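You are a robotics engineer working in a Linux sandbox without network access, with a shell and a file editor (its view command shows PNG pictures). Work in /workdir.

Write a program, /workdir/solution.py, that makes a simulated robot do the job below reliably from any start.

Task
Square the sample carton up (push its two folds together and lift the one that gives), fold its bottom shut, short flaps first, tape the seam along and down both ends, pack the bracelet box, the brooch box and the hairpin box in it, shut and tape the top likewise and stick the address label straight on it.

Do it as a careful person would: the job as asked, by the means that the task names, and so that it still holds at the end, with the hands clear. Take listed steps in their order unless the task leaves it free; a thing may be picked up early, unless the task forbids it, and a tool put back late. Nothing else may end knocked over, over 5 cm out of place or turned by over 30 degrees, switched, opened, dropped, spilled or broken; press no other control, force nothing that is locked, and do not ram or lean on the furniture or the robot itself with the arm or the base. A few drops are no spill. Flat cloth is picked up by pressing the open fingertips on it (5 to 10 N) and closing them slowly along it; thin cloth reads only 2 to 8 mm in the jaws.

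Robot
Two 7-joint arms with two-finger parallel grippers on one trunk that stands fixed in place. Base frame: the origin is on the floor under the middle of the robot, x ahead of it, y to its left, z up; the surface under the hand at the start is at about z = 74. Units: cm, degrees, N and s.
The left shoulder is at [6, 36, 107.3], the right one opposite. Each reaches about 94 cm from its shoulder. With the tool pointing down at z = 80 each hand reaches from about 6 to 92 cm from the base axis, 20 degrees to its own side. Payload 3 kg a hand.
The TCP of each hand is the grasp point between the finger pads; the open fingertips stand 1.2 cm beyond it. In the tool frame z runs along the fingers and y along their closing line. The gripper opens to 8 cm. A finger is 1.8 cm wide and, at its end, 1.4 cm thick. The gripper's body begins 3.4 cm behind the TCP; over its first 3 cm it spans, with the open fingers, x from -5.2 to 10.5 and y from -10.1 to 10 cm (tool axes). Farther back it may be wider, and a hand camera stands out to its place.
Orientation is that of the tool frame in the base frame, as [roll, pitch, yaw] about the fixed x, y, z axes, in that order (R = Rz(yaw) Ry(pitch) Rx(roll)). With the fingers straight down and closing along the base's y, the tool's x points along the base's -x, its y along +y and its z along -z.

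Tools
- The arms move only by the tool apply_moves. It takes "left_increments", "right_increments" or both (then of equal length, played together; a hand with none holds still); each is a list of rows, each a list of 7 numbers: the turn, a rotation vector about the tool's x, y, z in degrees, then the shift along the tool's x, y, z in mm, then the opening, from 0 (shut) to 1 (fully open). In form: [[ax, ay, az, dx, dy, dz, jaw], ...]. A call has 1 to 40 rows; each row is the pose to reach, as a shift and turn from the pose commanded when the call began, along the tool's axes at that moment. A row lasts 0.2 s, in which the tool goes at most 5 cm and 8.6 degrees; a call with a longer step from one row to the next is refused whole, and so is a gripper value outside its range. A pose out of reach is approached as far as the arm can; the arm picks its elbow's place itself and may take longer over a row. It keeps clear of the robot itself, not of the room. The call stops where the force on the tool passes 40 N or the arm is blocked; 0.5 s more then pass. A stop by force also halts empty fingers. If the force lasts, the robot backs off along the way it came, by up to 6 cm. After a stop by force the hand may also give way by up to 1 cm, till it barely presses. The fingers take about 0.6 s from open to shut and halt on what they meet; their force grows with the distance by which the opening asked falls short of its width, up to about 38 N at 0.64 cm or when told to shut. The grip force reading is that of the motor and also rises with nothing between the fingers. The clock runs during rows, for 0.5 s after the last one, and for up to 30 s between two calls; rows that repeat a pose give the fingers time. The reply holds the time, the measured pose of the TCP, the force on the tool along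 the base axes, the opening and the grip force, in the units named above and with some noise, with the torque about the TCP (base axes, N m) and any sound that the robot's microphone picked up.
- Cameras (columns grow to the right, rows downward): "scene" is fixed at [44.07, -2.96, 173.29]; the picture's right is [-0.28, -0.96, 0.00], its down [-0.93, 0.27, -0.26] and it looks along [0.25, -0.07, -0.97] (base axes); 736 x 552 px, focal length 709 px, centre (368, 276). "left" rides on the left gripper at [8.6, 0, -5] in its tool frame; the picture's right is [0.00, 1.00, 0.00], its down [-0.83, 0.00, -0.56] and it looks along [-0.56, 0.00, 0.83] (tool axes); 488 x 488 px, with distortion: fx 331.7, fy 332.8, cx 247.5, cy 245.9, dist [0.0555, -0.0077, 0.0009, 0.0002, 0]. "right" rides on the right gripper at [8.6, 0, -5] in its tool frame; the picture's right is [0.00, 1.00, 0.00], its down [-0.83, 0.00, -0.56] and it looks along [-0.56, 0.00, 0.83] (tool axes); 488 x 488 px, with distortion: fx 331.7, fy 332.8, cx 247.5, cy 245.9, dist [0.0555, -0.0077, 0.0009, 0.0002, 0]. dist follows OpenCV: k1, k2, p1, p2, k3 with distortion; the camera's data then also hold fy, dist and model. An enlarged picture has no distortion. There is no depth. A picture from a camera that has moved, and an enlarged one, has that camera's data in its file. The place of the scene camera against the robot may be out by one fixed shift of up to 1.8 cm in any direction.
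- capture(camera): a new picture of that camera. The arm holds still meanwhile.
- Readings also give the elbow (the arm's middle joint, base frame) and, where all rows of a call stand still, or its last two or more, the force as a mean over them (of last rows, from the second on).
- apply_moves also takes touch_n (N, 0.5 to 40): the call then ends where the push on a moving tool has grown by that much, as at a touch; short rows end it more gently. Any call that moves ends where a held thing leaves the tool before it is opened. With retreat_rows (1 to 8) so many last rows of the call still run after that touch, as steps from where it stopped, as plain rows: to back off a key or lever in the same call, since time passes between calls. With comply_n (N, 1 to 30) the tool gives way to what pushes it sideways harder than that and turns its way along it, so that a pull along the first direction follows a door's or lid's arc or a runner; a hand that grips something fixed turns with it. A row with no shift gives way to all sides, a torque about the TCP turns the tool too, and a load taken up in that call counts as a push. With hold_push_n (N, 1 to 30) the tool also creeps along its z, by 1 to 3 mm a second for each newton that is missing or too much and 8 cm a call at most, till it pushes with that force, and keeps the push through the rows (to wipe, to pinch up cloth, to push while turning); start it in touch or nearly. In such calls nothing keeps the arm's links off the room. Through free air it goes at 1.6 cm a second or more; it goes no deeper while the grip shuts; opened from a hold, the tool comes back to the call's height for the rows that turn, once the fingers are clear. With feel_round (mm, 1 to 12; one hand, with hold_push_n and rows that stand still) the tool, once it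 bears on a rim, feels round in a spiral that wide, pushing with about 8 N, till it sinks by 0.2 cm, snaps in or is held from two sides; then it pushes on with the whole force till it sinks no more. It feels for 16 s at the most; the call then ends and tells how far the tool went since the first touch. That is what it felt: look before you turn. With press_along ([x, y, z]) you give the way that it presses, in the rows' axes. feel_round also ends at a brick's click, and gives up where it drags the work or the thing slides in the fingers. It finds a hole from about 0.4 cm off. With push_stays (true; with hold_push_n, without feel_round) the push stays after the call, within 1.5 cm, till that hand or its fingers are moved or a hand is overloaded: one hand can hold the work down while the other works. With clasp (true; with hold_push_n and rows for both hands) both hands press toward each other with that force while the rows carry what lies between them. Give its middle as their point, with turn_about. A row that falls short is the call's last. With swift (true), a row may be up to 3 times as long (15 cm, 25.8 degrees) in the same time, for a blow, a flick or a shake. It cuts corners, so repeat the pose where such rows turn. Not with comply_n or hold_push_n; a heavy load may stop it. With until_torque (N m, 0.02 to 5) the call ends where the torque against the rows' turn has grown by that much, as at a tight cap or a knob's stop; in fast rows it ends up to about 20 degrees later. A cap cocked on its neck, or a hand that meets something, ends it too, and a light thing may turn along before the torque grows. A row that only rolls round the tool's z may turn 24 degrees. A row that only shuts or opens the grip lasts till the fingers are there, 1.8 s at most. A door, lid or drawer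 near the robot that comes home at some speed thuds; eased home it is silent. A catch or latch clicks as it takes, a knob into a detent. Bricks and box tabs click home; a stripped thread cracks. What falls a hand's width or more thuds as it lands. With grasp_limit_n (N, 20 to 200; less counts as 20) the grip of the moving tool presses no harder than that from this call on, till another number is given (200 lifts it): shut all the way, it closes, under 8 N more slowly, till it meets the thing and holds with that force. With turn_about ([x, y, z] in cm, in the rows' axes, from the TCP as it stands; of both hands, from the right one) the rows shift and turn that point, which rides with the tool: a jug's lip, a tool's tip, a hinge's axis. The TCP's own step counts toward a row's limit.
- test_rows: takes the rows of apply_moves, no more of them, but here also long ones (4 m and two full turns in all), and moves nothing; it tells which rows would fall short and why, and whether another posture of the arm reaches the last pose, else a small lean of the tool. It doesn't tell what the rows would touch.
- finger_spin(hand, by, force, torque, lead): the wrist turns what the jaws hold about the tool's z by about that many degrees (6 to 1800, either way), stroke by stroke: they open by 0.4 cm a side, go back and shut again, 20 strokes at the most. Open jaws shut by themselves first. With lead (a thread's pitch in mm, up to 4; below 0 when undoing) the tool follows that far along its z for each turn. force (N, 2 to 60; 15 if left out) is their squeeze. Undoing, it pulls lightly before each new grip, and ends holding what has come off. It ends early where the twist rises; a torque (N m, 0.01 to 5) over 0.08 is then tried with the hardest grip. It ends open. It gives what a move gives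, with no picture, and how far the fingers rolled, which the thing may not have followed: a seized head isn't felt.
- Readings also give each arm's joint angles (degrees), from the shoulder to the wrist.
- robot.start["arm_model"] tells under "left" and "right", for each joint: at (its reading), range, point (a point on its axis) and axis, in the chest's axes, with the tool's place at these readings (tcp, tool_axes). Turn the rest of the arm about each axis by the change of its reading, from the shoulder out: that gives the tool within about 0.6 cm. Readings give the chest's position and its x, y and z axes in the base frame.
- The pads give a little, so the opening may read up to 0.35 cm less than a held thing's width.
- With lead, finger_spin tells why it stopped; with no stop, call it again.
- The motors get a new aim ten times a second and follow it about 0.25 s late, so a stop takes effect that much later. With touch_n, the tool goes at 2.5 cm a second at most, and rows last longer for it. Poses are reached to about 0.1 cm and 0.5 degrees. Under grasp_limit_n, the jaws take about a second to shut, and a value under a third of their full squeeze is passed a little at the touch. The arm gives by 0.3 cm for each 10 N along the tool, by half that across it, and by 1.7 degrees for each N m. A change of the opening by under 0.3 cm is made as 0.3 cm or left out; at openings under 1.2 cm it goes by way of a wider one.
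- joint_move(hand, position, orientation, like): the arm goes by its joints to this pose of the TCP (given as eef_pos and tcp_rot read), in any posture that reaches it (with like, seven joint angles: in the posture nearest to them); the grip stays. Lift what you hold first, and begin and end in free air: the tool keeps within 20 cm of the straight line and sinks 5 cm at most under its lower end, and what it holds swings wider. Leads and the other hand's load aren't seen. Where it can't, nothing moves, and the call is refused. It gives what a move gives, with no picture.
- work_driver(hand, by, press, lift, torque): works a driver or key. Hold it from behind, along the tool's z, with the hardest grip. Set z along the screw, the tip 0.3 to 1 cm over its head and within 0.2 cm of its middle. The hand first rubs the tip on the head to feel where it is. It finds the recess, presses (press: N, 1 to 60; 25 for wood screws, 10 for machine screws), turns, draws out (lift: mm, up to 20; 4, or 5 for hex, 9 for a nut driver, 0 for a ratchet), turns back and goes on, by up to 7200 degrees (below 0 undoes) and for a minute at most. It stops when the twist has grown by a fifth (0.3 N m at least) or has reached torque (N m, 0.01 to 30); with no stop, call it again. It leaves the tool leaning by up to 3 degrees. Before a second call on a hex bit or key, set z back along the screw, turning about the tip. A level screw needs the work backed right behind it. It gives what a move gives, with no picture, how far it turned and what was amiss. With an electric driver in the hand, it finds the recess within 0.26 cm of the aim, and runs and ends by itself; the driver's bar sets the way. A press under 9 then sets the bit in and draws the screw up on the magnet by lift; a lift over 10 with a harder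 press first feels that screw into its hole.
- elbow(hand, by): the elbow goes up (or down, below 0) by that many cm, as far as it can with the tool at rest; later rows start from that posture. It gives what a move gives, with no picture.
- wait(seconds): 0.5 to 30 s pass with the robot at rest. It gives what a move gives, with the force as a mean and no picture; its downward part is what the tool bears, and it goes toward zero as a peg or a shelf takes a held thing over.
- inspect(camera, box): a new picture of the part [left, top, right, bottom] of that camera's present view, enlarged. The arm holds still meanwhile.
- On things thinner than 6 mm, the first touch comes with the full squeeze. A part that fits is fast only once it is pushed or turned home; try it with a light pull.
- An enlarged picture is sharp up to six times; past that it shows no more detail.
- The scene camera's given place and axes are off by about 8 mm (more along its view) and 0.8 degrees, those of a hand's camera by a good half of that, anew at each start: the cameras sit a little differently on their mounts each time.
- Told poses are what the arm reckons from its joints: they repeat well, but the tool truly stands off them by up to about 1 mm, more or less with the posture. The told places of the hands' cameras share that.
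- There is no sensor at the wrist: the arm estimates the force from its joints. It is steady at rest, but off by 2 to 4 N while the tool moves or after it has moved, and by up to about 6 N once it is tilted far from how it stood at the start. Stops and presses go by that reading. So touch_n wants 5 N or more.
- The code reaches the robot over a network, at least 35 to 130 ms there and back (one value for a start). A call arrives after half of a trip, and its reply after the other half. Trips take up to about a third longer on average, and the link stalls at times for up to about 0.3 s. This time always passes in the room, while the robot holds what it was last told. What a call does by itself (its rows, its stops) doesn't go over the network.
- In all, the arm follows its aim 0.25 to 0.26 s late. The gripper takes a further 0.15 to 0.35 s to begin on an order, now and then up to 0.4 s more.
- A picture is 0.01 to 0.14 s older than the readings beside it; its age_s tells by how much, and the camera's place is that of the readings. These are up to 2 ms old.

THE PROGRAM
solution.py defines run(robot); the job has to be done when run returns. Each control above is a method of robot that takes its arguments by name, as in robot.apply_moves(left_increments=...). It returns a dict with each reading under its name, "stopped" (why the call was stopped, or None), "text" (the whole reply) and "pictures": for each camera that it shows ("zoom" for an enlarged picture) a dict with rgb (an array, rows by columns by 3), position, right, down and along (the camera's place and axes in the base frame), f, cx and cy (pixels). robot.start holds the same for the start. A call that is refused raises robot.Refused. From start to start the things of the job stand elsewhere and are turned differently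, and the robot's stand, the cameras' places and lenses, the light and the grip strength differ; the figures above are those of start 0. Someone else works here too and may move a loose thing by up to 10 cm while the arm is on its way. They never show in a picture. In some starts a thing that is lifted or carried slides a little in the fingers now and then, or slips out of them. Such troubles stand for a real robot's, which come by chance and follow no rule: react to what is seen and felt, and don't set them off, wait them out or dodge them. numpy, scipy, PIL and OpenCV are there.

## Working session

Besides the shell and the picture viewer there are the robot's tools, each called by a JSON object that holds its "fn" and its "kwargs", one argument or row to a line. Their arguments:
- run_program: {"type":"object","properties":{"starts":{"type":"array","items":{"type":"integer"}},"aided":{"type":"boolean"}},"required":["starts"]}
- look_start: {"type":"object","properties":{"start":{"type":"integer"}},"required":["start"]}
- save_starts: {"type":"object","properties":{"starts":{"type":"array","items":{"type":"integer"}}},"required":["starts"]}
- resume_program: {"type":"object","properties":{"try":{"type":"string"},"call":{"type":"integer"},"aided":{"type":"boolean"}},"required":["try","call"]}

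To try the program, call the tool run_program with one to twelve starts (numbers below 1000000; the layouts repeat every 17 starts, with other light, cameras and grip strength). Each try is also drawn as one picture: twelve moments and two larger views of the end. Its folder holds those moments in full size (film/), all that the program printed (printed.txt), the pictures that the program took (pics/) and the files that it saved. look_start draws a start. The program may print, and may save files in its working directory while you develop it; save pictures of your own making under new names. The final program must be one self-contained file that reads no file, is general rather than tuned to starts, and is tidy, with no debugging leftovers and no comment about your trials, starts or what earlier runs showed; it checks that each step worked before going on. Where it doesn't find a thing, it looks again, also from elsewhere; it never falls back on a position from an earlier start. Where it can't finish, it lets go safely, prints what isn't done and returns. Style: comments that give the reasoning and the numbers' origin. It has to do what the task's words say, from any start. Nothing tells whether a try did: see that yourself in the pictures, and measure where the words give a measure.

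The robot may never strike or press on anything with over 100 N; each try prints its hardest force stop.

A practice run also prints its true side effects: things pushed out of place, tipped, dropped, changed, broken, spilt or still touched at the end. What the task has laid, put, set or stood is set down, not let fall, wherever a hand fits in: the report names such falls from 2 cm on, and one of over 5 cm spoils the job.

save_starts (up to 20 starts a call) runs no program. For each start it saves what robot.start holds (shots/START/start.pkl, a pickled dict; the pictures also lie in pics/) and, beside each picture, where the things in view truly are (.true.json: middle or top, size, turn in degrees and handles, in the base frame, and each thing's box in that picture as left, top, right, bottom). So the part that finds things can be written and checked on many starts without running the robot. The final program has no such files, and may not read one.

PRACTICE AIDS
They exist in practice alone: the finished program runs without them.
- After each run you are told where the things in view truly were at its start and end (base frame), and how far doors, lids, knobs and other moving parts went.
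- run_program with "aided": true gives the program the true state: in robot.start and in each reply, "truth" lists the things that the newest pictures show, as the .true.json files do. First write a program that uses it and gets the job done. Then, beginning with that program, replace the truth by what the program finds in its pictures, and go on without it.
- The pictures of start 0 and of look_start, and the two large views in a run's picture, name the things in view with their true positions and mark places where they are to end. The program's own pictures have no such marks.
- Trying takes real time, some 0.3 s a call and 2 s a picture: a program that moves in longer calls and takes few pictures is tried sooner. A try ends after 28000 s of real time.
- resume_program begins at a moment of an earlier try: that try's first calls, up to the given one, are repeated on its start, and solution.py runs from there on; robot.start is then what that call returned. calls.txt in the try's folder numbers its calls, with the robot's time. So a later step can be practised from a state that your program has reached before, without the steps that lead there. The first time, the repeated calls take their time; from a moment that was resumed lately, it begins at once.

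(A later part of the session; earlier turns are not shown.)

```bash
cd /workdir; sed -n 251,490p src/c_eyes.py
```

```text
        def misfit(turns):
            for hand, turn in zip(HANDS, turns.reshape(2, 3)):
                R = Rotation.from_rotvec(turn, degrees=True).as_matrix()
                self.cameras[hand].mount = Pose(tcp[hand][0] - R @ tcp[hand][1], R)
            gaps = [(one.on_plane(here, TABLE) - two.on_plane(there, TABLE))[:, :2]
                    for one, here, two, there in matches]
            return np.concatenate(gaps + [0.05 * turns.reshape(3, 2)]).ravel()
        turns, matches = np.zeros(6), []
        misfit(turns)
        self.learn_wood(views)
        # A degree on either mount adds up to 2 cm on the table.
        for reach, scale in ((2.1, 0.3), (0.8, 0.06)):
            matches = self.grain_matches(views, reach)
            turns = least_squares(misfit, turns, loss='cauchy', f_scale=scale).x
        misfit(turns)
        for hand in HANDS:
            agreeing = sum((np.linalg.norm(one.on_plane(here, TABLE) - two.on_plane(there, TABLE), axis=1) < 0.25).sum()
                           for one, here, two, there in matches if hand in (one.hand, two.hand))
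            if agreeing < 40:
                raise Snag(f'the {hand} camera could not be calibrated on the table')

    # ------------------------------------------------------------ finding things

    @staticmethod
    def shares(views, colour, z):
        """A plan at height z and, on it, the share of the views that show this colour."""
        plan = Plan(z, 0.5, (20, -100), (108, 55))
        shown, seen = np.swapaxes([plan.lay(view, view.shows(colour), 90) for view in views], 0, 1)
        return plan, (shown * seen).sum(axis=0) / np.maximum(seen.sum(axis=0), min(2, len(views)))

    def find_table(self, views):
        """The table is the largest area of wood, with the carton on it."""
        (plan, wood), (_, card) = (self.shares(views, colour, TABLE) for colour in ('wood', 'card'))
        parts, _ = ndimage.label(ndimage.binary_opening(ndimage.gaussian_filter(wood + card, 1) > 0.6, iterations=4))
        top = plan.points[parts == np.bincount(parts[parts > 0]).argmax()][:, :2]
        self.table = ConvexHull(np.vstack([top, self.table.points[self.table.vertices]]) if self.table else top)

    def margin(self, points):
        """How far each point is from the nearest edge of the table; below 0 beyond it."""
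        edges = self.table.equations
        return -(points[..., :2] @ edges[:, :2].T + edges[:, 2]).max(axis=-1)

    def accept(self, what, found, edges, colour=-1.0):
        if found.edges < edges or found.colour < colour:
            raise Snag(f'{what} is not to be seen')
        return found.values

    def likeliest(self, what, views, shape_of, searches):
        """Of what the searches find, the one whose edges the views bear out best."""
        def support(candidate):
            overlay = Overlay(views, lambda values: shape_of(candidate), np.zeros(1), 0.08)
            return overlay.scores(np.zeros((1, 1)))[0, 0] / overlay.length
        found = []
        for search in searches:
            with contextlib.suppress(Snag):
                found.append(search())
        if not found:
            raise Snag(f'{what} is not to be seen')
        return max(found, key=support)

    def locate(self, what, views, shape, z, guess=None, mark=0 * X, period=360, least=(0.3, 0.25)):
        """The pose of a shape that lies level at height z. The search starts from patches of its colour.

        `mark` is the middle of the largest such patch in the shape's axes. Where a thing really lies, it has
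        about 1.5 times the `least` shares of edges and colour; elsewhere the edges come to 0.1.
        """
        plan, share = self.shares(views, shape.colour, z + shape.spots[0, 2])
        density = ndimage.gaussian_filter(share, 5) - ndimage.gaussian_filter(share, 16)    # no wide areas
        density *= np.where(self.margin(plan.points) > -6, 1, 0.2)      # the room has all colours
        starts = []
        if guess:
            starts.append((*guess.place(mark)[:2], guess.heading))
            density *= np.linalg.norm(plan.points[..., :2] - starts[0][:2], axis=2) < 18
        for _ in range(1 if guess else 4):
            seed = plan.points.reshape(-1, 3)[density.argmax()]
            density *= np.linalg.norm(plan.points - seed, axis=2) > 12
            # From near by, too little of a long thing shows to tell its ends apart.
            headings = guess.heading + np.arange(-60, 91, 30) if guess else range(0, period, 30)
            starts += [(*seed[:2], heading) for heading in headings]

        def pose_of(values):
            return lying_at((*values[:2], z), values[2]) @ lying_at(-level(mark), 0)
        found = fit(views, lambda values: shape.at(pose_of(values)), starts, (4, 4, 18))
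        pose = pose_of(self.accept(what, found, *least))
        return lying_at(pose.p, guess.heading + wrap(pose.heading - guess.heading, period)) if guess else pose

    def box(self, name, views, guess=None):
        return self.locate(f'the {name} box', views, box_shape(name), TABLE + BOXES[name][2] / 2, guess, period=180)

    def fallen_box(self, name, views):
        """After a fall a box may also stand on a long side, with its lid facing either way."""
        side = Pose(0 * X, turned(X, 90))
        return self.likeliest(f'the {name} box', views, box_shape(name).at, [
            lambda: self.box(name, views),
            lambda: self.locate('the box', views, box_shape(name, True).at(side), TABLE + BOXES[name][1] / 2) @ side])

    def gun(self, views, guess=None):
        """The gun's pose. It lies on its plate, or as high and as tilted as the guess."""
        guess_pose = guess or lying_at(GUN_LEVEL * Z, 0)
        tilt = Pose(0 * X, turned(Z, -guess_pose.heading) @ guess_pose.R)
        mark = ROLL if on_its_plate(guess_pose) else 0 * X
        return self.locate('the tape gun', views, GUN.at(tilt), guess_pose.p[2], guess and guess @ tilt.inverse(),
                           tilt.place(mark), least=(0.4, 0.12)) @ tilt

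    def rough_guns(self, views):
        """Three poses that put the gun's handle on blue in the views, and its roll and roller on tape."""
        def evidence(*colours):
            # Bare wood rules a point out; behind anything else it may be hidden.
            images = [cv2.GaussianBlur(1.3 * sum(map(view.shows, colours)) - 0.7 * view.shows('wood') - 0.3, (0, 0), 2)
                      * view.usable for view in views]
            return lambda points: sum(view.read(image, view.project(points)) for view, image in zip(views, images))
        blue, tape = evidence('blue'), evidence('blue', 'tape')
        grid = np.vstack([Plan(z, 1.5).points for z in np.arange(TABLE + 1.5, TABLE + 28, 1.5)])
        # The higher a point, the fewer views see it and the likelier it is a blue thing far off in the room.
        likely = blue(grid) - 9 * (self.margin(grid) < -4) - 0.03 * grid[..., 2]
        model = np.vstack([np.linspace(-5 * X, 5 * X, 5), ring(ROLL, 4)[:-1:4], ROLLER])
        random = np.random.default_rng(0)
        for _ in range(3):
            seed = grid.reshape(-1, 3)[likely.argmax()]
            likely[np.linalg.norm(grid - seed, axis=2) < 9] = -99
            p, R = seed + 3 * random.normal(size=(15000, 3)), Rotation.from_quat(random.normal(size=(15000, 4)))
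            for spread in (1.5, 1, 0.7, 0.4, 0.2):
                points = p[:, None] + model @ R.inv().as_matrix()
                scores = (blue(points[:, :5]).mean(axis=1) + tape(points[:, 5:]).mean(axis=1)
                          - 9 * (points[..., 2].min(axis=1) < TABLE))
                best = np.repeat(np.argsort(-scores)[:100], 50)
                shift, turn = spread * random.normal(size=(2, len(best), 3))
                p, R = p[best] + shift, R[best] * Rotation.from_rotvec(turn * (0.3, 0.08, 0.08))
            yield Pose(p[0], R[0].as_matrix())

    def fallen_gun(self, views):
        """After a fall the gun may rest in any way, also on or against another thing."""
        return self.likeliest('the tape gun', views, GUN.at, [lambda: self.gun(views), lambda: self.tumbled_gun(views)])

    def tumbled_gun(self, views):
        """Colours tell where handle and roll are; the edges settle how it is turned about the line between them."""
        spindle = lying_at(ROLL, heading_of(ROLL))

        def pose_of(values):
            return posed(values[:3], values[3:]) @ spindle.inverse()

        def refined(rough):
            starts = [(*rough.p, roll, *rough.angles[1:]) for roll in range(0, 360, 30)]
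            return fit(views, lambda values: GUN.at(pose_of(values)), starts, (3, 3, 3, 18, 15, 15), keep=6)
        found = max((refined(pose @ spindle) for pose in self.rough_guns(views)), key=lambda found: found.score)
        # A score of 500 takes two views; in a single one the room can mimic the gun.
        gun = pose_of(self.accept('the tape gun', found, 0.33 if found.score > 500 else 1))
        return lying_at(gun.at_height(GUN_LEVEL).p, gun.heading) if on_its_plate(gun) else gun

    def label(self, views, guess=None):
        return self.locate('the label', views, FED_LABEL, TABLE + FEEDER[2], guess, least=(0.35, 0.3))

    def leaflet(self, views):
        """It stands at the back of the table and faces the robot."""
        def pose_of(values):
            return lying_at((*values[:2], TABLE), values[2])
        starts = list(itertools.product(range(78, 103, 8), range(-48, 1, 8), (-10, 10)))
        found = fit(views, lambda values: LEAFLET.at(pose_of(values)), starts, (4, 4, 10), keep=8)
        return pose_of(self.accept('the leaflet', found, 0.15))

    def stuck_label(self, views, guess):
        return self.locate('the label on the carton', views, BARE_LABEL, guess.p[2], guess, period=180)

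    def lying_carton(self, views, skew):
        k = Carton(0 * X, 0, skew=skew)
        shape = k.shape().at(lying_at(-TABLE * Z, 0))
        pose = self.locate('the carton', views, shape, TABLE, mark=7.5 * X, least=(0.2, 0.05))
        return replace(k, c=level(pose.p), heading=pose.heading)

    def stray_carton(self, views, guess, loose, swing):
        """A standing carton that may be anywhere. The search starts where most views show its browns."""
        (plan, *_), shares = zip(*(self.shares(views, colour, TABLE + 5) for colour in ('card', 'print', 'tape')))
        density = ndimage.gaussian_filter(sum(shares) * (self.margin(plan.points) > 0), 10, mode='constant')
        x, y, _ = plan.points.reshape(-1, 3)[density.argmax()]

        def carton_of(values):
            return replace(guess, c=vec(*values[:2], 0), heading=values[2])
        found = fit(views, lambda values: carton_of(values).shape(),
                    [(x, y, guess.heading + off) for off in range(-90, 90, 30)], (6, 6, 15))
        return self.carton(views, carton_of(found.values), loose, swing)

    def carton(self, views, guess, loose=(), swing=30):
        """Measure the carton's place, and then, together with it, each loose angle up to `swing` off the guess."""
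        k = guess
        for name in (None, *loose):
            def carton_of(values):
                moved = replace(k, c=vec(*values[:2], 0), heading=values[2])
                if name == 'skew':
                    return replace(moved, skew=values[3])
                return moved.folded(**{name: values[3]}) if name else moved
            place = (*k.c[:2], k.heading)
            if name:
                angle, slack, least, most = (k.skew, 2, 2, 110) if name == 'skew' else (k.flaps[name], 0.3, -100, 130)
                angles = np.unique(np.clip(angle + np.arange(-swing, swing + 1, 15), least, most))
                starts = [(*place, start) for start in angles]
                found = fit(views, lambda values: carton_of(values).shape(), starts, (slack, slack, 2 * slack, 9))
            else:
                found = fit(views, lambda values: carton_of(values).shape(), [place], (11, 11, 15))
            k = carton_of(found.values)
        # Many of the carton's edges are flat joints that hardly show: a true fit comes to 0.25 to 0.45.
        self.accept('the carton', found, 0.17)
        return k

    def shows_inside(self, name, views, k):
        """Whether a box is in the open carton. A lid has 40 square cm; a third of that must show."""
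        plan, share = self.shares(views, name, TABLE + 5)
        inside = (np.abs((plan.points - k.c) @ np.column_stack([k.a, k.n])) < (LONG / 2, WIDE / 2)).all(axis=2)
        return share[inside].sum() * plan.step ** 2 > 13

    @staticmethod
    def tape_gaps(views, k):
        """Where tape is lacking, judged in each hand's view of its own half of the carton.

        Tape is redder and less blue than the card beside it. In the shade of an end wall that is still
        worth 0.3 or more by the weights below, while bare card stays under 0.1.
        """
        def tan(view, line, across):
            points = np.array(line)[:, None] + across[:, None] * direction(k.heading + k.skew)
            return np.median(view.read(view.shades, view.project(points)), axis=1) @ (0, 5, -1)
        gaps, middle, beside = [], np.linspace(-1.5, 1.5, 9), np.r_[np.linspace(-6, -3.5, 5), np.linspace(3.5, 6, 5)]
        for view in views:
            out = -k.inward(view.hand)
            top = k.c + (k.rim + CARD / 2) * Z
            for part, line in (('on the seam', [top + s * out for s in (1, 5, 9)]),
                               (f'on the {view.hand} end', [top + 11.36 * out - z * Z for z in (1.5, 2.5, 3.5)])):
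                if min(tan(view, line, middle) - tan(view, line, beside)) < 0.18:
                    gaps.append(part)
        return gaps

    def gun_turn(self, view, hand):
        """How far the held gun has turned in the jaws. Only the other hand's camera, facing the nose, tells that."""
        found = fit([view], lambda values: GUN_NOSE.at(hand @ gun_grip(0, values[0]).inverse()), [(0,)], (10,))
        return self.accept("the gun's nose", found, 0.35)[0]

    def gun_slide(self, view, turn):
        """How far the held gun has slid along itself, seen from the hand that holds it."""
        found = fit([view], lambda values: GUN.at(view.tool @ gun_grip(values[0], turn).inverse()), [(0,)], (2.5,))
        return self.accept('the gun in the hand', found, 0.3)[0]
```

```bash
cd /workdir; sed -n 1,360p src/d_job.py
```

```text
# ---------------------------------------------------------------- the job

class Job:
    """The steps. Each looks before it touches and checks what it has done."""

    # With the seam at this heading the right hand can draw the gun along it while the left holds the flaps.
    SEAM = -60
    # With its elbow turned in, the left arm's wrist stays clear of its limits while it pushes on the left end wall.
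    ELBOW_IN = [80, 17, -70, 110, 53, 94, -129]

    def __init__(self, robot):
        self.arms = Arms(robot)
        self.eyes = Eyes(self.arms)
        self.troubles = Snag, robot.Refused
        self.carton = self.gun = self.gun_home = self.label = self.leaflet = None
        self.next_carton = None     # what the step in hand is about to make of the carton
        self.boxes = {}             # those on the table
        self.packed = []
        self.creased, self.taped = set(), set()     # the carton's stages in which that has been done
        self.tape_gaps = {}         # for each of them, once it has been checked
        self.labelled = False
        self.put_down = None        # how to be rid of what a hand holds
        self.flat_place = self.work_place = None
        self.tries = collections.Counter()
        self.random = np.random.default_rng(0)

    def pick(self, options, merit):
        """One of the options with the most merit. Chance decides among near equals, so that a second try differs."""
        return max(options, key=lambda option: merit(option) + 0.2 * self.random.random())

    # ------------------------------------------------------------ looking round

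    def look_round(self, setbacks):
        """Three views from each hand.

        After a setback they come from other places, and three more cover the carton's top and the table's ends.
        """
        arms, views = self.arms, []
        shift, turn = ((0, 0), (4, 25), (-4, -20))[setbacks % 3]
        stations = [(50, 36, 114, 0, 16), (60, 46, 110, 90, 0), (66, 30, 108, 155, 0)]
        if setbacks:
            stations = [(55, 22, 122, 90, 0), (50, 42, 114, -100 - turn, 0), (68, 38, 112, -45 - turn, 10)] + stations
        arms.rise(110, *HANDS)
        for x, y, z, yaw, lean in stations:
            # Mirrored about y = -19, the middle of the things' usual spread.
            arms.hop({hand: Pose(vec(x + shift, -19 + side * y, z), tool(X, lean, -direction(-side * (yaw + turn))),
                                 OPEN) for hand, side in (('right', -1), ('left', 1))}, 108)
            views += self.eyes.look(*HANDS)
        return views

    def take_stock(self, setbacks):
        """Find all the things afresh."""
        eyes, views = self.eyes, self.look_round(setbacks)
        if not eyes.table:
            eyes.calibrate(views)
        eyes.find_table(views)
        self.gun = (eyes.fallen_gun if setbacks else eyes.gun)(views)
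        try:
            self.label, self.leaflet = eyes.label(views), eyes.leaflet(views)
        except Snag:
            # Later on the carton may hide them. The label is looked at again before it is taken.
            if not self.label:
                raise
        self.find_carton(views)
        if self.boxes and self.carton.stage == 'upright':
            self.note_packed(self.boxes, self.view_carton())
        find_box = eyes.fallen_box if setbacks else eyes.box
        self.boxes = {name: find_box(name, views) for name in BOXES if name not in self.packed}
        if self.carton.stage == 'lying':
            # The flat carton and the right hand beside it need 25.5 cm from the gun; farther right than
            # y = -26 the left hand would not reach. The standing carton keeps 8 cm to the left of that.
            y = max(self.gun.place(GUN.strokes()[0])[:, 1].max() + 25.5, -26)
            self.flat_place, self.work_place = vec(57, y, 0), vec(55, np.clip(y + 8, -15, -10), 0)

    def find_carton(self, views):
        """Of the states that the carton may be in, take the one that fits best."""
        eyes = self.eyes
        searches = [functools.partial(search, views, k, () if k.stage in self.taped else k.loose, 120)
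                    for k in (self.carton, self.next_carton) if k for search in (eyes.carton, eyes.stray_carton)]
        if not self.taped:
            searches += [functools.partial(eyes.lying_carton, views, skew) for skew in (2, 20)[:1 + len(searches)]]
        k = self.carton = eyes.likeliest('the carton', views, Carton.shape, searches)
        self.next_carton = None
        if all(side in k.loose and k.flaps[side] > 91 for side in SHORT_FLAPS):
            self.creased.add(k.stage)

    def view_carton(self, *loose, hands=HANDS, apart=13):
        """Look at the carton from beyond its ends and measure its place and the angles named as loose."""
        k = self.carton
        z = max(104, k.height + 16)
        goals = {'right': Pose(k.c + apart * k.a + z * Z, upright(k.a), OPEN),
                 'left': Pose(k.c - apart * k.a + z * Z, upright(-k.a), OPEN)}
        self.arms.hop({hand: goal for hand, goal in goals.items() if hand in hands}, z)
        views = self.eyes.look(*hands)
        self.carton, self.next_carton = self.eyes.carton(views, k, loose), None
        return views

    # ------------------------------------------------------------ gift boxes

    def fixtures(self):
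        """The feeder with the label's overhang, and the leaflet's front."""
        return [(self.label @ lying_at((1.3, 0, -FEEDER[2] / 2), 0), FEEDER + 2.6 * X),
                (self.leaflet @ PANEL @ lying_at(-5 * Z, 0), (28.2, 42, 10))]

    def open_carton_block(self, c, heading):
        """The upright carton with its long flaps spread."""
        return (lying_at(c + (TABLE + 8.7) * Z, heading), vec(LONG + 1, WIDE + 2 * FLAP + 1, 17.4))

    def work_blocks(self):
        """The room near the table that the carton, the hands and the gun will sweep."""
        blocks = [patch(self.work_place, self.SEAM, 24, 32), patch(self.work_place, self.SEAM, 50, 8)]
        if self.carton.stage == 'lying':
            blocks += [patch(pose.p, pose.heading, 37, 24.6) for pose in self.drag_way()]
            blocks += [patch(self.flat_place, -90, 48, 24.6), patch(self.flat_place, -90, 61, 4)]    # hands, camera
        return blocks

    @staticmethod
    def box_outline(name, box):
        return box.place(spots(0 * X, *BOXES[name][:2], 5))

    def obstacles(self, name):
        """What stands in the way of a hand that takes this box."""
        blocks = self.fixtures() + [(box, BOXES[other]) for other, box in self.boxes.items() if other != name]
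        if self.carton.stage == 'upright':
            blocks.append(self.open_carton_block(self.carton.c, self.carton.heading))
        return blocks

    def solids(self, but=None):
        """Everything on the table, as blocks."""
        gun = [(self.gun @ pose, size) for pose, size in (HANDLE, GUN_BODY) if but != 'gun']
        boxes = [(box, BOXES[name]) for name, box in self.boxes.items() if name != but]
        return self.fixtures() + gun + boxes + (self.carton.solids() if but != 'carton' else [])

    @staticmethod
    def box_grip(name, end, inset, lean, depth):
        """A hand's pose in the box's axes: `inset` from one end, leaning to the other, tips `depth` below the lid."""
        length, width, height = BOXES[name]
        return Pose(vec(end * (inset - length / 2), 0, height / 2 + TIP - depth), tool(end * X, lean, end * X),
                    min(OPEN, width + 2.4))

    def room_for(self, hand, pose, blocks):
        arms = self.arms
        return min(clearance(arms.outline(hand, pose), blocks), arms.spare_reach(hand, pose),
                   1 + arms.spare_roll(hand, pose) / 15)

    def packing_grips(self, name):
        """The hand's body is wider than the carton, so the TCP stays 6 cm over its floor.

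        The two boxes that go on the floor are held by one end and hang aslant, so that their other end
        reaches down to it. The bracelet box goes on top of them and is held level.
        """
        inset, lean, depth = (4.0, 0, 1.9) if name == 'bracelet' else (1.3, 20, 1.2)
        return [self.box_grip(name, end, inset, lean, depth) for end in (1, -1)]

    def parking_grips(self, name):
        return [self.box_grip(name, end, BOXES[name][0] / 2 + off, lean, 1.9)
                for lean, off in ((0, 0), (15, 0), (0, -2), (0, 2), (25, 0)) for end in (1, -1)]

    def spot_quality(self, name, box, work):
        """Room left, in cm, for a box that waits here until it is packed."""
        outline = self.box_outline(name, box)
        others = self.obstacles(name)
        room = min(clearance(outline, work), self.eyes.margin(outline).min() - 1, clearance(outline, others) - 2)
        if room > -3:
            others.append(self.open_carton_block(self.work_place, self.SEAM))
            room = min(room, max(self.room_for('left', box @ grip, others) for grip in self.packing_grips(name)))
        return room

    def boxes_in_the_way(self):
        work = self.work_blocks()
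        return [name for name, box in self.boxes.items() if self.spot_quality(name, box, work) < 0.5]

    def clear_workplace(self):
        """Move a gift box out of the room that the work on the carton needs."""
        name = max(self.boxes_in_the_way(), key=lambda name: self.boxes[name].p[1])
        work, blocks = self.work_blocks(), self.obstacles(name)

        def choose(box):
            # The left hand does it if it can; the right one only gets a box part of the way.
            return max(((min(self.room_for(hand, box @ grip, blocks), enough), hand, grip)
                        for hand, enough in (('left', 1.5), ('right', 0.5))
                        for grip in self.parking_grips(name)), key=first)

        def merit(spot):
            # Up to 2 cm of room count; beyond that, spots far out on the left leave most for the next box.
            return (min(self.spot_quality(name, spot, work), 2)
                    + 3 * min(self.room_for(hand, spot @ grip, blocks) - 1, 0)
                    + 0.02 * spot.p[1] - 1e-4 * angle_between(spot.R, self.boxes[name].R))
        hand, grip = self.take_box(name, choose)
        spot = max((lying_at((x, y, self.boxes[name].p[2]), heading) for x in range(40, 82, 2)
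                    for y in range(0, 44 if hand == 'left' else 22, 2) for heading in range(0, 360, 45)), key=merit)
        self.set_box(hand, name, grip, spot)
        self.boxes[name] = self.eyes.box(name, self.eyes.look(hand), spot)

    def slide(self, hand, way, z):
        """Press the fingertips on something whose top is at about height z and draw it along the table."""
        arms = self.arms
        arms.go(hand, way[0] + 4 * Z)
        if arms.go(hand, way[0] + 0.8 * Z, step=0.5, touch_n=12):
            raise Snag(f'something is in the way of the {hand} hand')
        if not arms.go(hand, way[0].at_height(z + TIP - 0.8), step=0.12, touch_n=6):
            raise Snag('there is nothing under the fingertips')
        arms.shift(hand, -0.25 * Z)      # 8 N, at the arm's 0.3 cm per 10 N
        sunk = (arms.aim[hand].p[2] - way[0].p[2]) * Z
        arms.go(hand, [pose + sunk for pose in way[1:]], step=1, turn=2)
        arms.shift(hand, 5 * Z)

    def nudge(self, point, shift, blocks, gap=0.6):
        """Slide a thing by this point of its top, with the hand and in the way that has most room."""
        options = [(hand, Pose(point + TIP * Z, tool(direction(yaw), lean, direction(yaw)), gap))
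                   for lean in (0, 15, -15, -25, 30, 45) for hand in HANDS for yaw in range(0, 360, 20)]

        def merit(option):
            hand, pose = option
            return min(3, *(self.room_for(hand, pose + d, blocks) for d in (0, shift))) + pose.R[2, 2] * -2
        hand, pose = self.pick(options, merit)
        self.arms.give_way(OTHER[hand], point)
        self.arms.hop({hand: pose + 8 * Z}, max(102, self.carton.height + 14))
        self.slide(hand, [pose, pose + shift], point[2])

    def free_box(self, name, choose):
        """Slide a box by its lid away from what leaves the hand no room to grasp it."""
        box, blocks = self.boxes[name], self.obstacles(name)
        near = blocks + [(pose + 1 * Z, size) for pose, size in self.carton.shape().blocks]

        def merit(shift):
            outlines = np.vstack([self.box_outline(name, box + t * shift) for t in (0.5, 1)])
            return min(choose(box + shift)[0], 1.5, 2 + 3 * clearance(outlines, near), self.eyes.margin(outlines).min())
        shift = max((d * direction(heading) for d in (4, 7, 10) for heading in range(0, 360, 30)), key=merit)
        self.nudge(box.p + BOXES[name][2] / 2 * Z, shift, blocks)
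        self.boxes[name] = box + shift

    def boxes_on_edge(self):
        return [name for name, box in self.boxes.items() if box.R[2, 2] < 0.5]

    def tip_box(self):
        """Draw a box that stands on a long side over by its upper edge, as one tips a book."""
        name = self.boxes_on_edge()[0]
        box, blocks, (_, width, height) = self.boxes[name], self.solids(but=name), BOXES[name]
        out = self.pick([box.R[:, 2], -box.R[:, 2]], lambda out: min(
            1, clearance((box + width * out).place(spots(0 * X, BOXES[name][0], 0)), blocks) / 3,
            self.eyes.margin(box.p + width * out) / 5))
        # The fingertips follow its arc to 50 degrees; it falls over by itself past 35.
        self.nudge(box.p + width / 2 * Z + (height / 2 + 0.2) * out, width * sind(50) * out - 0.8 * Z, blocks)
        self.take_stock(1)

    def close_in(self, hand, name, grip):
        """Come down over a box, looking at it on the way. False if it turns out to lie elsewhere."""
        def still_there(height):
            was = self.boxes[name]
            self.arms.go(hand, was @ grip + height * Z, settle=2)
            box = self.boxes[name] = self.eyes.box(name, self.eyes.look(hand), was)
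            return np.linalg.norm(box.p - was.p) < 1 and angle_between(box.R, was.R) < 10
        if still_there(11):
            with contextlib.suppress(Snag):     # from so near, a box that has been moved may be out of view
                return still_there(3.5)
        return False

    def take_box(self, name, choose):
        """Look at a box from above and grasp it as `choose` says (room to spare, hand, grip)."""
        arms = self.arms
        for attempt in range(5):
            if choose(self.boxes[name])[0] < 0.4 and attempt < 2:
                self.free_box(name, choose)
            _, hand, grip = choose(self.boxes[name])
            pose = self.boxes[name] @ grip
            high = max(102, self.carton.height + 14)
            if np.linalg.norm(level(arms.aim[hand].p - pose.p)) > 12 or angle_between(arms.aim[hand].R, pose.R) > 30:
                if self.carton.stage != 'upright' or np.linalg.norm(level(arms.aim[OTHER[hand]].p - pose.p)) < 30:
                    arms.park(OTHER[hand])
                arms.hop({hand: pose.at_height(high)}, high)
            if self.close_in(hand, name, grip) and not arms.go(hand, self.boxes[name] @ grip, step=0.2, touch_n=8):
                # Told to shut, the jaws would strike the card; an opening 0.7 cm under its width squeezes with 17 N.
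                width = BOXES[name][1]
                arms.grip(hand, width - 0.7, grasp_limit_n=20)
                if abs(arms.width(hand) - width) < 0.45:
                    self.put_down = functools.partial(self.set_box, hand, name, grip, self.boxes[name])
                    return hand, grip
                arms.grip(hand, grip.gap)
            arms.go(hand, arms.aim[hand].at_height(pose.p[2] + 11))
        raise Snag(f'could not grasp the {name} box')

    def carry_box(self, hand, name, grip, goal):
        """The way leaves room for the box to swing down in the jaws."""
        edges = grip.inverse().place(box_shape(name).strokes()[0])
        load = np.vstack([edges @ turned(Y, angle) for angle in (0, 30, 60)])
        self.arms.carry(hand, goal + 3 * Z, load, self.solids(but=name))

    def set_box(self, hand, name, grip, spot):
        arms, pose = self.arms, spot @ grip
        self.carry_box(hand, name, grip, pose)
        arms.go(hand, pose.opened(None) + 2 * Z)
        arms.go(hand, pose.opened(None) + (-0.3 * Z), step=0.25, touch_n=6)
        self.put_down = None
        arms.grip(hand, pose.gap)
        arms.go(hand, pose + 11 * Z, settle=2)

    def pack(self):
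        """Brooch and hairpin box go side by side on the floor, the bracelet box across them.

        So all stay about 1 cm clear of the short flaps, which swing down past level when they are creased.
        """
        arms = self.arms
        # The TCP's place along a and n, its height, and the camera's heading from a.
        places = {'brooch': (1.9, -2.0, 80.8, 194), 'hairpin': (-2.9, 2.4, 80.8, 10), 'bracelet': (0, 1.25, 81.0, -90)}
        name = next(name for name in places if name not in self.packed)
        along, across, z, turn = places[name]

        def choose(box):
            return max(((self.room_for('left', box @ grip, self.obstacles(name)), 'left', grip)
                        for grip in self.packing_grips(name)), key=first)

        def goal():
            k = self.carton
            return Pose(k.c + along * k.a + across * k.n + z * Z, upright(direction(k.heading + turn)))
        self.view_carton(hands=['right'], apart=24)
        _, grip = self.take_box(name, choose)
        self.carry_box('left', name, grip, goal())
        self.carton = self.eyes.carton(self.eyes.look(*HANDS), self.carton)
        arms.go('left', [goal().at_height(arms.aim['left'].p[2]), goal() + 4 * Z], step=2)
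        if arms.go('left', goal(), step=0.4, touch_n=8) and arms.pose('left').p[2] > z + 1.5:
            raise Snag(f'the {name} box does not go into the carton')
        self.put_down = None
        arms.grip('left', BOXES[name][1] + 0.5)
        arms.go('left', goal().at_height(100), settle=2)
        self.note_packed([name], self.eyes.look('left'))
        if name not in self.packed:
            raise Snag(f'the {name} box is not in the carton')

    def note_packed(self, names, views):
        self.packed += [name for name in names if self.eyes.shows_inside(name, views, self.carton)]
        self.boxes = {name: box for name, box in self.boxes.items() if name not in self.packed}

    # ------------------------------------------------------------ setting the carton up

    def drag_way(self):
        """Poses of the flat carton on a way to its place that passes gun, feeder and leaflet."""
        k = self.carton
        start, change = vec(*k.c[:2], k.heading), vec(*(self.flat_place - k.c)[:2], wrap(-90 - k.heading))
        things = np.vstack([self.gun.place(GUN.strokes()[0]), self.label.place(FED_LABEL.strokes()[0]),
                            self.leaflet.place(np.linspace(-21 * Y, 21 * Y, 22))])

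        def way(via):
            shares = np.vstack([np.linspace((0, 0, 0), via, 5), np.linspace(via, (1, 1, 1), 5)[1:]])
            return [lying_at((x, y, 0), heading) for x, y, heading in start + shares * change]

        def merit(via):
            room = min(clearance(things, [patch(pose.p, pose.heading, 37, 24.6) for pose in way(via)]), 1.5)
            return room - 0.1 * np.linalg.norm(np.subtract(via, 0.5))
        return way(max(itertools.product((0, 0.5, 1, 1.2), (0, 0.5, 1), (0, 0.5, 1)), key=merit))

    def drag_flat(self):
        """Slide the flat carton, under two fingertips, to where both hands reach its folds."""
        arms = self.arms
        arms.park('left')
        for attempt in range(7):
            k = self.carton
            arms.hop({'right': Pose(k.c - 6 * X + 104 * Z, upright(-X), OPEN)}, 104)
```

```bash
cd /workdir; sed -n 361,720p src/d_job.py
```

```text
            k = self.carton = self.eyes.carton(self.eyes.look('right'), k)
            if self.lies_in_place(1.5, 4) or self.boxes_in_the_way():
                return
            # The wrist takes 70 degrees in one go, half of them to either side.
            way = [pose for pose in self.drag_way() if abs(wrap(pose.heading - k.heading)) < 71]
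            turn = wrap(way[-1].heading - k.heading)
            touch = Pose(3 * X + (k.height + TIP) * Z, upright(-direction(-turn / 2 - k.heading)))
            self.slide('right', [pose @ touch for pose in way], TABLE + 1.2)
            self.carton = replace(k, c=way[-1].p, heading=way[-1].heading)
        raise Snag('the flat carton does not follow the fingers')

    def lies_in_place(self, distance, angle):
        k = self.carton
        return np.linalg.norm(k.c - self.flat_place) < distance and abs(wrap(k.heading + 90)) < angle

    def open_tube(self):
        """Push the two folds together and lift the right one, which gives, until the creases have taken a set."""
        arms = self.arms
        self.view_carton()
        if not self.lies_in_place(2.5, 7):
            return
        k = self.carton
        h, R = k.a, upright(-k.a)
        # The left fingertips reach down to the table; the right ones meet only the upper layer's edge.
        def beside(distance, up=0):
            return {'right': Pose(k.c + distance * h + (76 + up) * Z, R, 4.8),
                    'left': Pose(k.c - distance * h + (75.25 + up) * Z, R, 4.8)}
        arms.hop(beside(21.3, 4), 100)
        arms.move(beside(21.3, 0.8), step=1)
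        arms.move(beside(21.3), step=0.15)
        if not arms.move(beside(18), step=0.3, touch_n=8):
            raise Snag('the folds are not between the hands')
        fold = level(arms.pose('left').p + arms.pose('right').p) / 2 - 18.5 * h + TABLE * Z

        # A TCP is 0.8 cm from the fold that it touches; 0.8 cm further in, the hands push with 20 N.
        def right(angle, squeeze, up):
            corner = fold + 22 * h + CARD * Z + 15 * (cosd(angle) * h + sind(angle) * Z)
            return Pose(corner + (0.8 - squeeze + CARD * sind(angle)) * h + up * Z, R)

        def left(angle, squeeze, lean):
            back = CARD * sind(angle) + 0.8 * cosd(lean) + 0.9 * sind(lean) - squeeze
            return Pose(fold - back * h + (0.05 + TIP * cosd(lean) + 0.6 * sind(lean)) * Z, tool(h, lean, -h))
        # The wall's angle, the squeeze, the left hand's lean away from the rising wall, the right TCP over its fold.
        arc = ((2, .8, 0, 1.12), (6, .8, 0, 1.12), (14, .8, 0, 1.1), (22, .4, 0, 1.0), (35, .25, 5, .7),
               (45, .25, 12, .5), (55, .25, 20, .3), (68, .25, 21, .3))
        for part, step in ((arc[:1], 0.3), (arc[1:], 0.6)):
            arms.move({'right': [right(angle, squeeze, up) for angle, squeeze, _, up in part],
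                       'left': [left(angle, squeeze, lean) for angle, squeeze, lean, _ in part]},
                      step=step, turn=2, settle=2)
        arms.go('right', [right(angle, -0.3, 1) for angle in (55, 45, 35, 25)] + [right(20, -2, 1)], step=0.7)
        arms.move({'left': arms.aim['left'] + (10 * Z - 2 * h), 'right': arms.aim['right'] + 10 * Z})
        self.carton = replace(k, c=level(fold) + 18 * h, skew=20)
        self.view_carton('skew')
        if self.carton.skew < 10:
            raise Snag('the carton has not opened')

    def stand_tube(self):
        """Take the upper bottom flap by its edge; the tube then hangs bottom up and is stood on its top flaps."""
        arms, k = self.arms, self.carton
        e = k.n
        # 1 cm right of the tube's middle, so that it hangs level.
        edge = k.c + 1 * k.a - (WALL / 2 + FLAP) * e + (k.height + 0.8) * Z

        def at(inward, z, lean, gap):
            return Pose(level(edge) + inward * e + z * Z, tool(e, lean, -k.a), gap)
        arms.park('right', high=104)
        arms.hop({'left': at(-2, edge[2], 45, OPEN)}, 100)
        arms.go('left', at(3.3, edge[2], 45, OPEN), step=1)
        arms.go('left', [at(3.3, 84, 55, 4), at(3.0, 87, 60, 1.6)], step=1, turn=3)
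        arms.grip('left', 0)
        if not 0.05 < arms.width('left') < 0.8:
            raise Snag('the flap is not between the fingers')
        a, n, skew = direction(self.SEAM), direction(self.SEAM + 90), 28
        goal = Pose(self.work_place + WIDE / 2 * n - 6 * a, upright(-a))
        standing = Carton(self.work_place + WIDE / 2 * (n - direction(self.SEAM + skew)), self.SEAM, 'bottom up', skew)
        self.next_carton, self.put_down = standing, functools.partial(self.lower, 'left')
        arms.go('left', [at(8, 97, 30, None), goal.at_height(101)], step=2, turn=4)
        self.lower('left')
        arms.grip('left', 2)
        arms.shift('left', 7 * Z)
        self.carton = standing
        self.view_carton('skew')

    def lower(self, *hands):
        """Bring the held carton straight down until it stands."""
        arms, self.put_down = self.arms, None
        drop = min(arms.aim[hand].p[2] for hand in hands) - TABLE - 4
        arms.move({hand: arms.aim[hand] + (-drop * Z) for hand in hands}, step=0.3, touch_n=6)

    def push_short_flap(self, hand, k, aside):
        """Fold a bottom short flap in with open jaws, then stay behind its wall as a fence."""
        m = k.inward(hand)
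        hinge = k.c - 11 * m + k.rim * Z

        def at(inward, up, lean):
            return Pose(hinge + aside * k.n + inward * m + up * Z, tool(m, lean, -Z), OPEN)
        self.arms.go(hand, [at(-1.8, -0.5, 48), at(-1.8, 4, 52), at(0.8, 3.6, 62), at(2, 2, 63), at(2, 0.6, 55),
                            at(2, 0.2, 52), at(1.8, -0.3, 48)], step=0.7, turn=3)
        self.arms.wait(4)
        self.arms.go(hand, [at(1.5, 3.5, 50), at(-3, 3, 50), at(-3, -2, 50), at(-1.8, -2, 50)], step=1.5)

    def square_up(self):
        """The right hand holds the far wall by its flap, the left swings the end wall square and a little past.

        The tube would spring back; the first short flap, once it is in, keeps it square.
        """
        arms, was = self.arms, self.carton
        a, n = was.a, was.n
        k = replace(was, c=was.c + WIDE / 2 * (direction(was.heading + was.skew) - n), skew=90)
        pinch = Pose(k.c + WIDE / 2 * n + 2 * a + (k.height - 1.7) * Z, tool(-a, 25, Z), 2.4)

        def wall(angle, off=0):
            along, normal = -direction(k.heading + angle), direction(k.heading + angle - 90)
            corner = k.c + 7.5 * n - 11 * a
            return Pose(corner + 7.2 * along - (1.8 + off) * normal + (k.rim - 2.2) * Z, tool(normal, 45, -Z), OPEN)
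        arms.hop({'left': wall(was.skew, 3.5).at_height(108), 'right': pinch + (5 * Z + 2 * a)}, 110,
                 {'left': self.ELBOW_IN})
        arms.go('right', pinch, step=1)
        arms.grip('right', 0)
        if not 0.05 < arms.width('right') < 0.8:
            raise Snag('the far flap is not between the fingers')
        arms.go('left', wall(was.skew, 3.5))
        arms.go('left', [wall(angle) for angle in np.linspace(was.skew, 108, 9)], step=1, turn=3)
        arms.wait(6)
        arms.go('left', [wall(100), wall(90)], step=1, turn=3)
        self.push_short_flap('left', k, 0.4)
        arms.grip('right', 2.4)
        arms.hop({'right': Pose(k.c + 14.5 * a + k.rim * Z, tool(-a, 48, -Z), OPEN)}, 110)
        self.push_short_flap('right', k, 0)
        arms.move({hand: arms.aim[hand] + (-3 * k.inward(hand)) for hand in HANDS})
        self.carton = replace(k, skew=87.4).folded(left=65, right=65)
        self.view_carton(*SHORT_FLAPS)

    def stands_in_place(self):
        return np.linalg.norm(self.carton.c - self.work_place) < 2.5 and abs(wrap(self.carton.heading - self.SEAM)) < 6

    def way_to_workplace(self):
        """The standing carton at stations on its way there. It turns by no more than a wrist takes in one go."""
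        k = self.carton
        shift, turn = self.work_place - k.c, np.clip(wrap(self.SEAM - k.heading), -70, 70)
        return [replace(k, c=k.c + t * shift, heading=k.heading + t * turn) for t in np.linspace(0, 1, 9)]

    def carton_holds(self, k):
        """The hand's poses for pressing on the taped top, or else for pinching a flap that stands upright."""
        if k.stage in self.taped:
            return [Pose(k.c + (k.rim + TIP) * Z, upright(k.inward(side)), OPEN) for side in k.flaps]
        return [Pose(k.on_flap(side, angle, 5.7, 0), upright(np.cross(up, k.inward(side))), 3)
                for side, angle in k.flaps.items() if abs(angle) < 20 for up in (Z, -Z)]

    def slide_carton(self):
        """Slide the standing carton back to the workplace. Creasing does that too, where one hand finds no hold."""
        self.view_carton()
        arms, k, stations, others = self.arms, self.carton, self.way_to_workplace(), self.solids(but='carton')
        options = list(itertools.product(HANDS, zip(*map(self.carton_holds, stations))))
        if not options:
            self.crease_short_flaps()
            return
        hand, way = self.pick(options, lambda option: min(
            3, *(self.room_for(option[0], pose, others) for pose in option[1])))
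        arms.park(OTHER[hand])
        arms.hop({hand: way[0] + 5 * Z}, k.rim + 18)
        self.next_carton = stations[-1]
        if k.stage in self.taped:
            self.slide(hand, way, k.rim + CARD / 2)
        else:
            arms.go(hand, way[0], step=1)
            arms.grip(hand, 0)
            arms.go(hand, [pose.opened(0) for pose in way], step=1, turn=3, settle=2)
            arms.grip(hand, way[0].gap)
        self.carton = stations[-1]
        self.view_carton()

    # ------------------------------------------------------------ flaps

    def crease_short_flaps(self):
        """Fold both short flaps so far past level that they rest there.

        A crease keeps about two thirds of the angle that it is held at for some seconds. Each hand
        straddles an end wall and closes its inner finger on it, with the flap in between. The top flaps
        come from farther back and lack the walls' friction, so they are pressed closer.
        """
        arms, stations = self.arms, self.way_to_workplace()
        k = self.carton
        closest = 1.3 if k.stage == 'bottom up' else 1.0

        def both(k, inner, up, gap=OPEN):
            poses = {}
            for hand in ('right', 'left'):
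                m = k.inward(hand)
                # The cameras are on the near side, turned outward a little to clear each other.
                camera = -k.n * cosd(12) - m * sind(12)
                poses[hand] = Pose(k.c + (inner - gap / 2 - 11) * m + (k.rim + up) * Z, tool(m, 8, camera), gap)
            return poses

        def follow(*points, **options):
            arms.together([both(k, *point) for point in points], **options)
        if min(k.flaps[side] for side in SHORT_FLAPS) < 40:
            arms.hop(both(k, -2.8, 4.2), k.rim + 20)
            follow((-0.5, 4.0), (1.4, 3.4), (2.4, 2.0), step=0.8)
        else:
            arms.hop(both(k, 2.4, 6), k.rim + 20)
        follow((2.4, -2.2), step=0.8, settle=2)
        pinch = closest, -2.2, 2 * closest + 0.6
        with contextlib.suppress(Slip):     # the robot takes a flap that slides along a finger for a thing lost
            follow((1.3, -2.2, 3.2), pinch, step=0.8, settle=3)
        follow(pinch, step=0.8, settle=3)
        if not self.stands_in_place():
            k = self.next_carton = stations[-1]
            arms.together([both(station, *pinch) for station in stations], step=1, turn=3)
        arms.wait(8)
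        follow((2.3, -2.2), step=1, settle=5)
        follow((2.3, 6), step=1, settle=3)
        self.carton = k.folded(left=100, right=100)
        self.view_carton(*SHORT_FLAPS)
        if min(self.carton.flaps[side] for side in SHORT_FLAPS) < 86:
            raise Snag('a short flap has sprung back')
        self.creased.add(k.stage)

    def spread_long_flaps(self):
        """Bend the long flaps outward, far past where they should rest, to make room for a hand."""
        arms = self.arms
        k = self.carton

        def both(angle, lean, inward=0, up=0):
            poses = {}
            # Leaning keeps the arms apart. The right one leans less: its wrist would come into line with the forearm.
            for hand, side, share in (('right', 'near', 0.6), ('left', 'far', 1)):
                m = k.inward(side)
                point = k.on_flap(side, angle, 5.5, 1) + (inward + 0.18) * m + up * Z
                poses[hand] = tip_at(point, tool(m, share * lean, -m), 0.9, OPEN)
            return poses
        arms.hop(both(0, 25, 2, 4), 107)
        arms.together([both(0, 25, 2)] + [both(*step) for step in (
            (0, 25), (-20, 25), (-40, 25), (-60, 15), (-80, 8), (-100, 0), (-115, 0), (-130, 0))], step=0.8, settle=2)
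        arms.move(both(-60, 0, 0, 4))
        self.carton = k.folded(near=-75, far=-75)
        self.view_carton(*LONG_FLAPS)

    @staticmethod
    def behind_flap(k, side, angle, along, out=4.8):
        """Open jaws on the outside of a long flap. They may grip too well to slide, so they follow its arc.

        While the flaps point outward the fingers stand nearly upright: leaning, they would wedge the carton up.
        """
        m = k.inward(side)
        lean = float(np.interp(angle, (-10, 10, 90), (4, 25, 38)))
        R = tool(m, lean, -Z)
        if angle < -lean:       # the flap's edge lies on the fingers' sides
            point = k.on_flap(side, angle, FLAP, -1) + (FLAP - out) * R[:, 2]
        else:
            point = k.on_flap(side, angle, out, -1)
        return tip_at(point + along * k.a, R, float(np.interp(angle + lean, (70, 110), (-0.9, 0.9))), OPEN)

    def shut_long_flaps(self):
        """Shut both long flaps, one under each hand, then hold both down with the left hand alone."""
        arms, k = self.arms, self.carton
        sides = {'right': 'near', 'left': 'far'}

        def at(hand, angle):
            return self.behind_flap(k, sides[hand], angle, 5.5 if hand == 'right' else 0)
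        # Both hands meet their flaps at once and end at once, so that their pushes on the carton cancel.
        ways = {hand: [at(hand, angle) for angle in np.linspace(k.flaps[side] - 5, 90, 13)]
                for hand, side in sides.items()}
        arms.hop({hand: way[0] + (-2.5 * k.inward(sides[hand])) for hand, way in ways.items()}, k.rim + 18)
        # A short flap that stands too high would jam them, and would then have to be creased again.
        self.creased.discard(k.stage)
        arms.move(ways, step=0.6, settle=2)
        self.creased.add(k.stage)
        self.carton = k.folded(near=40, far=40)
        arms.move({hand: way[-1] + (-0.45 * Z) for hand, way in ways.items()}, step=0.3)
        arms.wait(8)

        # The left hand lets its flap rise and comes back from the left end, a finger on either side of the seam.
        def straddle(angle):
            return tip_at(k.on_flap('far', angle, 6, -1) - 8 * k.a - 1.7 * k.n, tool(k.a, 20, -k.a), 0.9, 3.4)
        back = [at('left', angle) for angle in (75, 60, 45, 30, 15)]
        arms.go('left', back + [back[-1] + (6 * Z + k.n)], step=1.5)
        arms.hop({'left': straddle(10).at_height(k.rim + 18)}, k.rim + 18)
        seen = self.eyes.carton(self.eyes.look('left'), k.folded(near=90, far=40))
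        if np.linalg.norm(seen.c - k.c) > 1.5 or abs(seen.heading - k.heading) > 5:
            raise Snag('the carton has slid away under the hands')
        arms.go('left', straddle(10) + 3 * Z, step=4.5)
        arms.go('left', [straddle(angle) for angle in (10, 25, 40, 55, 70, 80, 90)], step=0.8)
        arms.shift('left', -0.6 * Z, step=0.3, settle=2)
        arms.go('right', [arms.aim['right'] + 1.5 * Z, arms.aim['right'] + (8 * Z - 5 * k.n)])
        self.carton, self.next_carton = k.folded(near=90, far=90), self.carton
        self.view_carton(hands=['right'], apart=18)

    # ------------------------------------------------------------ the tape gun

    def gun_ready(self):
        """Whether the gun lies so that the right hand can take it for taping."""
        gun = self.gun
        return (on_its_plate(gun) and abs(gun.heading) < 40 and gun.p[0] > 40 and gun.p[1] < -44
                and self.arms.spare_reach('right', gun @ gun_grip()) > 0)

    def gun_in_place(self):
        return np.linalg.norm(self.gun.p - self.gun_home.p) < 2.5 and angle_between(self.gun.R, self.gun_home.R) < 10

    def grasp_handle(self, grip):
        """Look at the gun from above, again if it has moved, and shut the jaws on its handle."""
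        arms = self.arms
        for attempt in range(4):
            arms.go('right', arms.within_reach('right', self.gun @ grip + 11 * Z), settle=2)
            was, self.gun = self.gun, self.eyes.gun(self.eyes.look('right'), self.gun)
            pose = self.gun @ grip
            if np.linalg.norm(self.gun.p - was.p) < 1.5:
                arms.go('right', pose + 4.5 * Z)
                if not arms.go('right', pose + 1.1 * Z, step=0.5, touch_n=8):
                    break
        else:
            raise Snag("the fingers do not get down beside the gun's handle")
        arms.go('right', pose, step=0.3)
        arms.grip('right', 0, grasp_limit_n=200)
        if not 1.7 < arms.width('right') < 3.6:       # it measures 2.2 by 3.1
            raise Snag("the gun's handle is not between the fingers")

    def take_gun(self):
        # Leaning 2 degrees more and 0.2 cm deeper than it will hold it, the hand presses on the handle's tail.
        grip = Pose(vec(5.3, 0, -0.15), tool(X, 29, X), 4.8)
        pose = self.gun @ grip
        # Elbow out and wrist turned over: from the usual posture the last joint would not go far enough.
        bearing = heading_of(pose.p - SHOULDER['right'])
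        posture = [bearing - 50, 45, 38, 120, -90, 10, bearing - 120 - self.gun.heading]
        self.arms.hop({'right': pose + 18 * Z}, 104, {'right': posture})
        self.grasp_handle(grip)
        self.gun_home = self.gun_home or self.gun

    def gun_way(self, gun, grip):
        """The hand's way, in three legs, from just over a lying gun to upright beyond the carton's right end.

        The gun is heavy and might slip, so it stays 4.5 cm over the table, just enough to pass a gift box.
        It is drawn back from the leaflet before it swings round.
        """
        k, start = self.carton, (gun @ grip).p
        stations = [(*start[:2], gun.heading, 0), (min(start[0], 57), max(start[1], -68), gun.heading, 27),
                    (58, -52, k.heading - 45, 35), (*(k.c + 25 * k.a)[:2], k.heading - 90, 90)]

        def pose(x, y, heading, pitch):
            R = turned(Z, heading) @ turned(Y, pitch)
            return Pose(vec(x, y, TABLE + 4.5 + (R @ (grip.p - NOSE_TIP))[2]), R @ grip.R)
        return [[pose(*values) for values in np.linspace(a, b, 6)] for a, b in itertools.pairwise(stations)]

    def carry_gun(self, legs):
        for leg in legs:
            self.arms.lower_elbow('right', 112)
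            self.arms.go('right', leg)

    def lay_gun(self, grip, legs):
        """Take the held gun along a way and lay it down where it was first taken from."""
        arms, pose = self.arms, self.gun_home @ grip
        self.put_down = None
        self.carry_gun(legs)
        arms.go('right', pose + 1.5 * Z)
        arms.go('right', pose + (-1 * Z), step=0.3, touch_n=5)
        arms.grip('right', 4.8)
        arms.go('right', pose.opened(4.8) + 18 * Z, settle=2)
        self.gun = self.eyes.gun(self.eyes.look('right'), self.gun_home)

    def put_gun_back(self):
```

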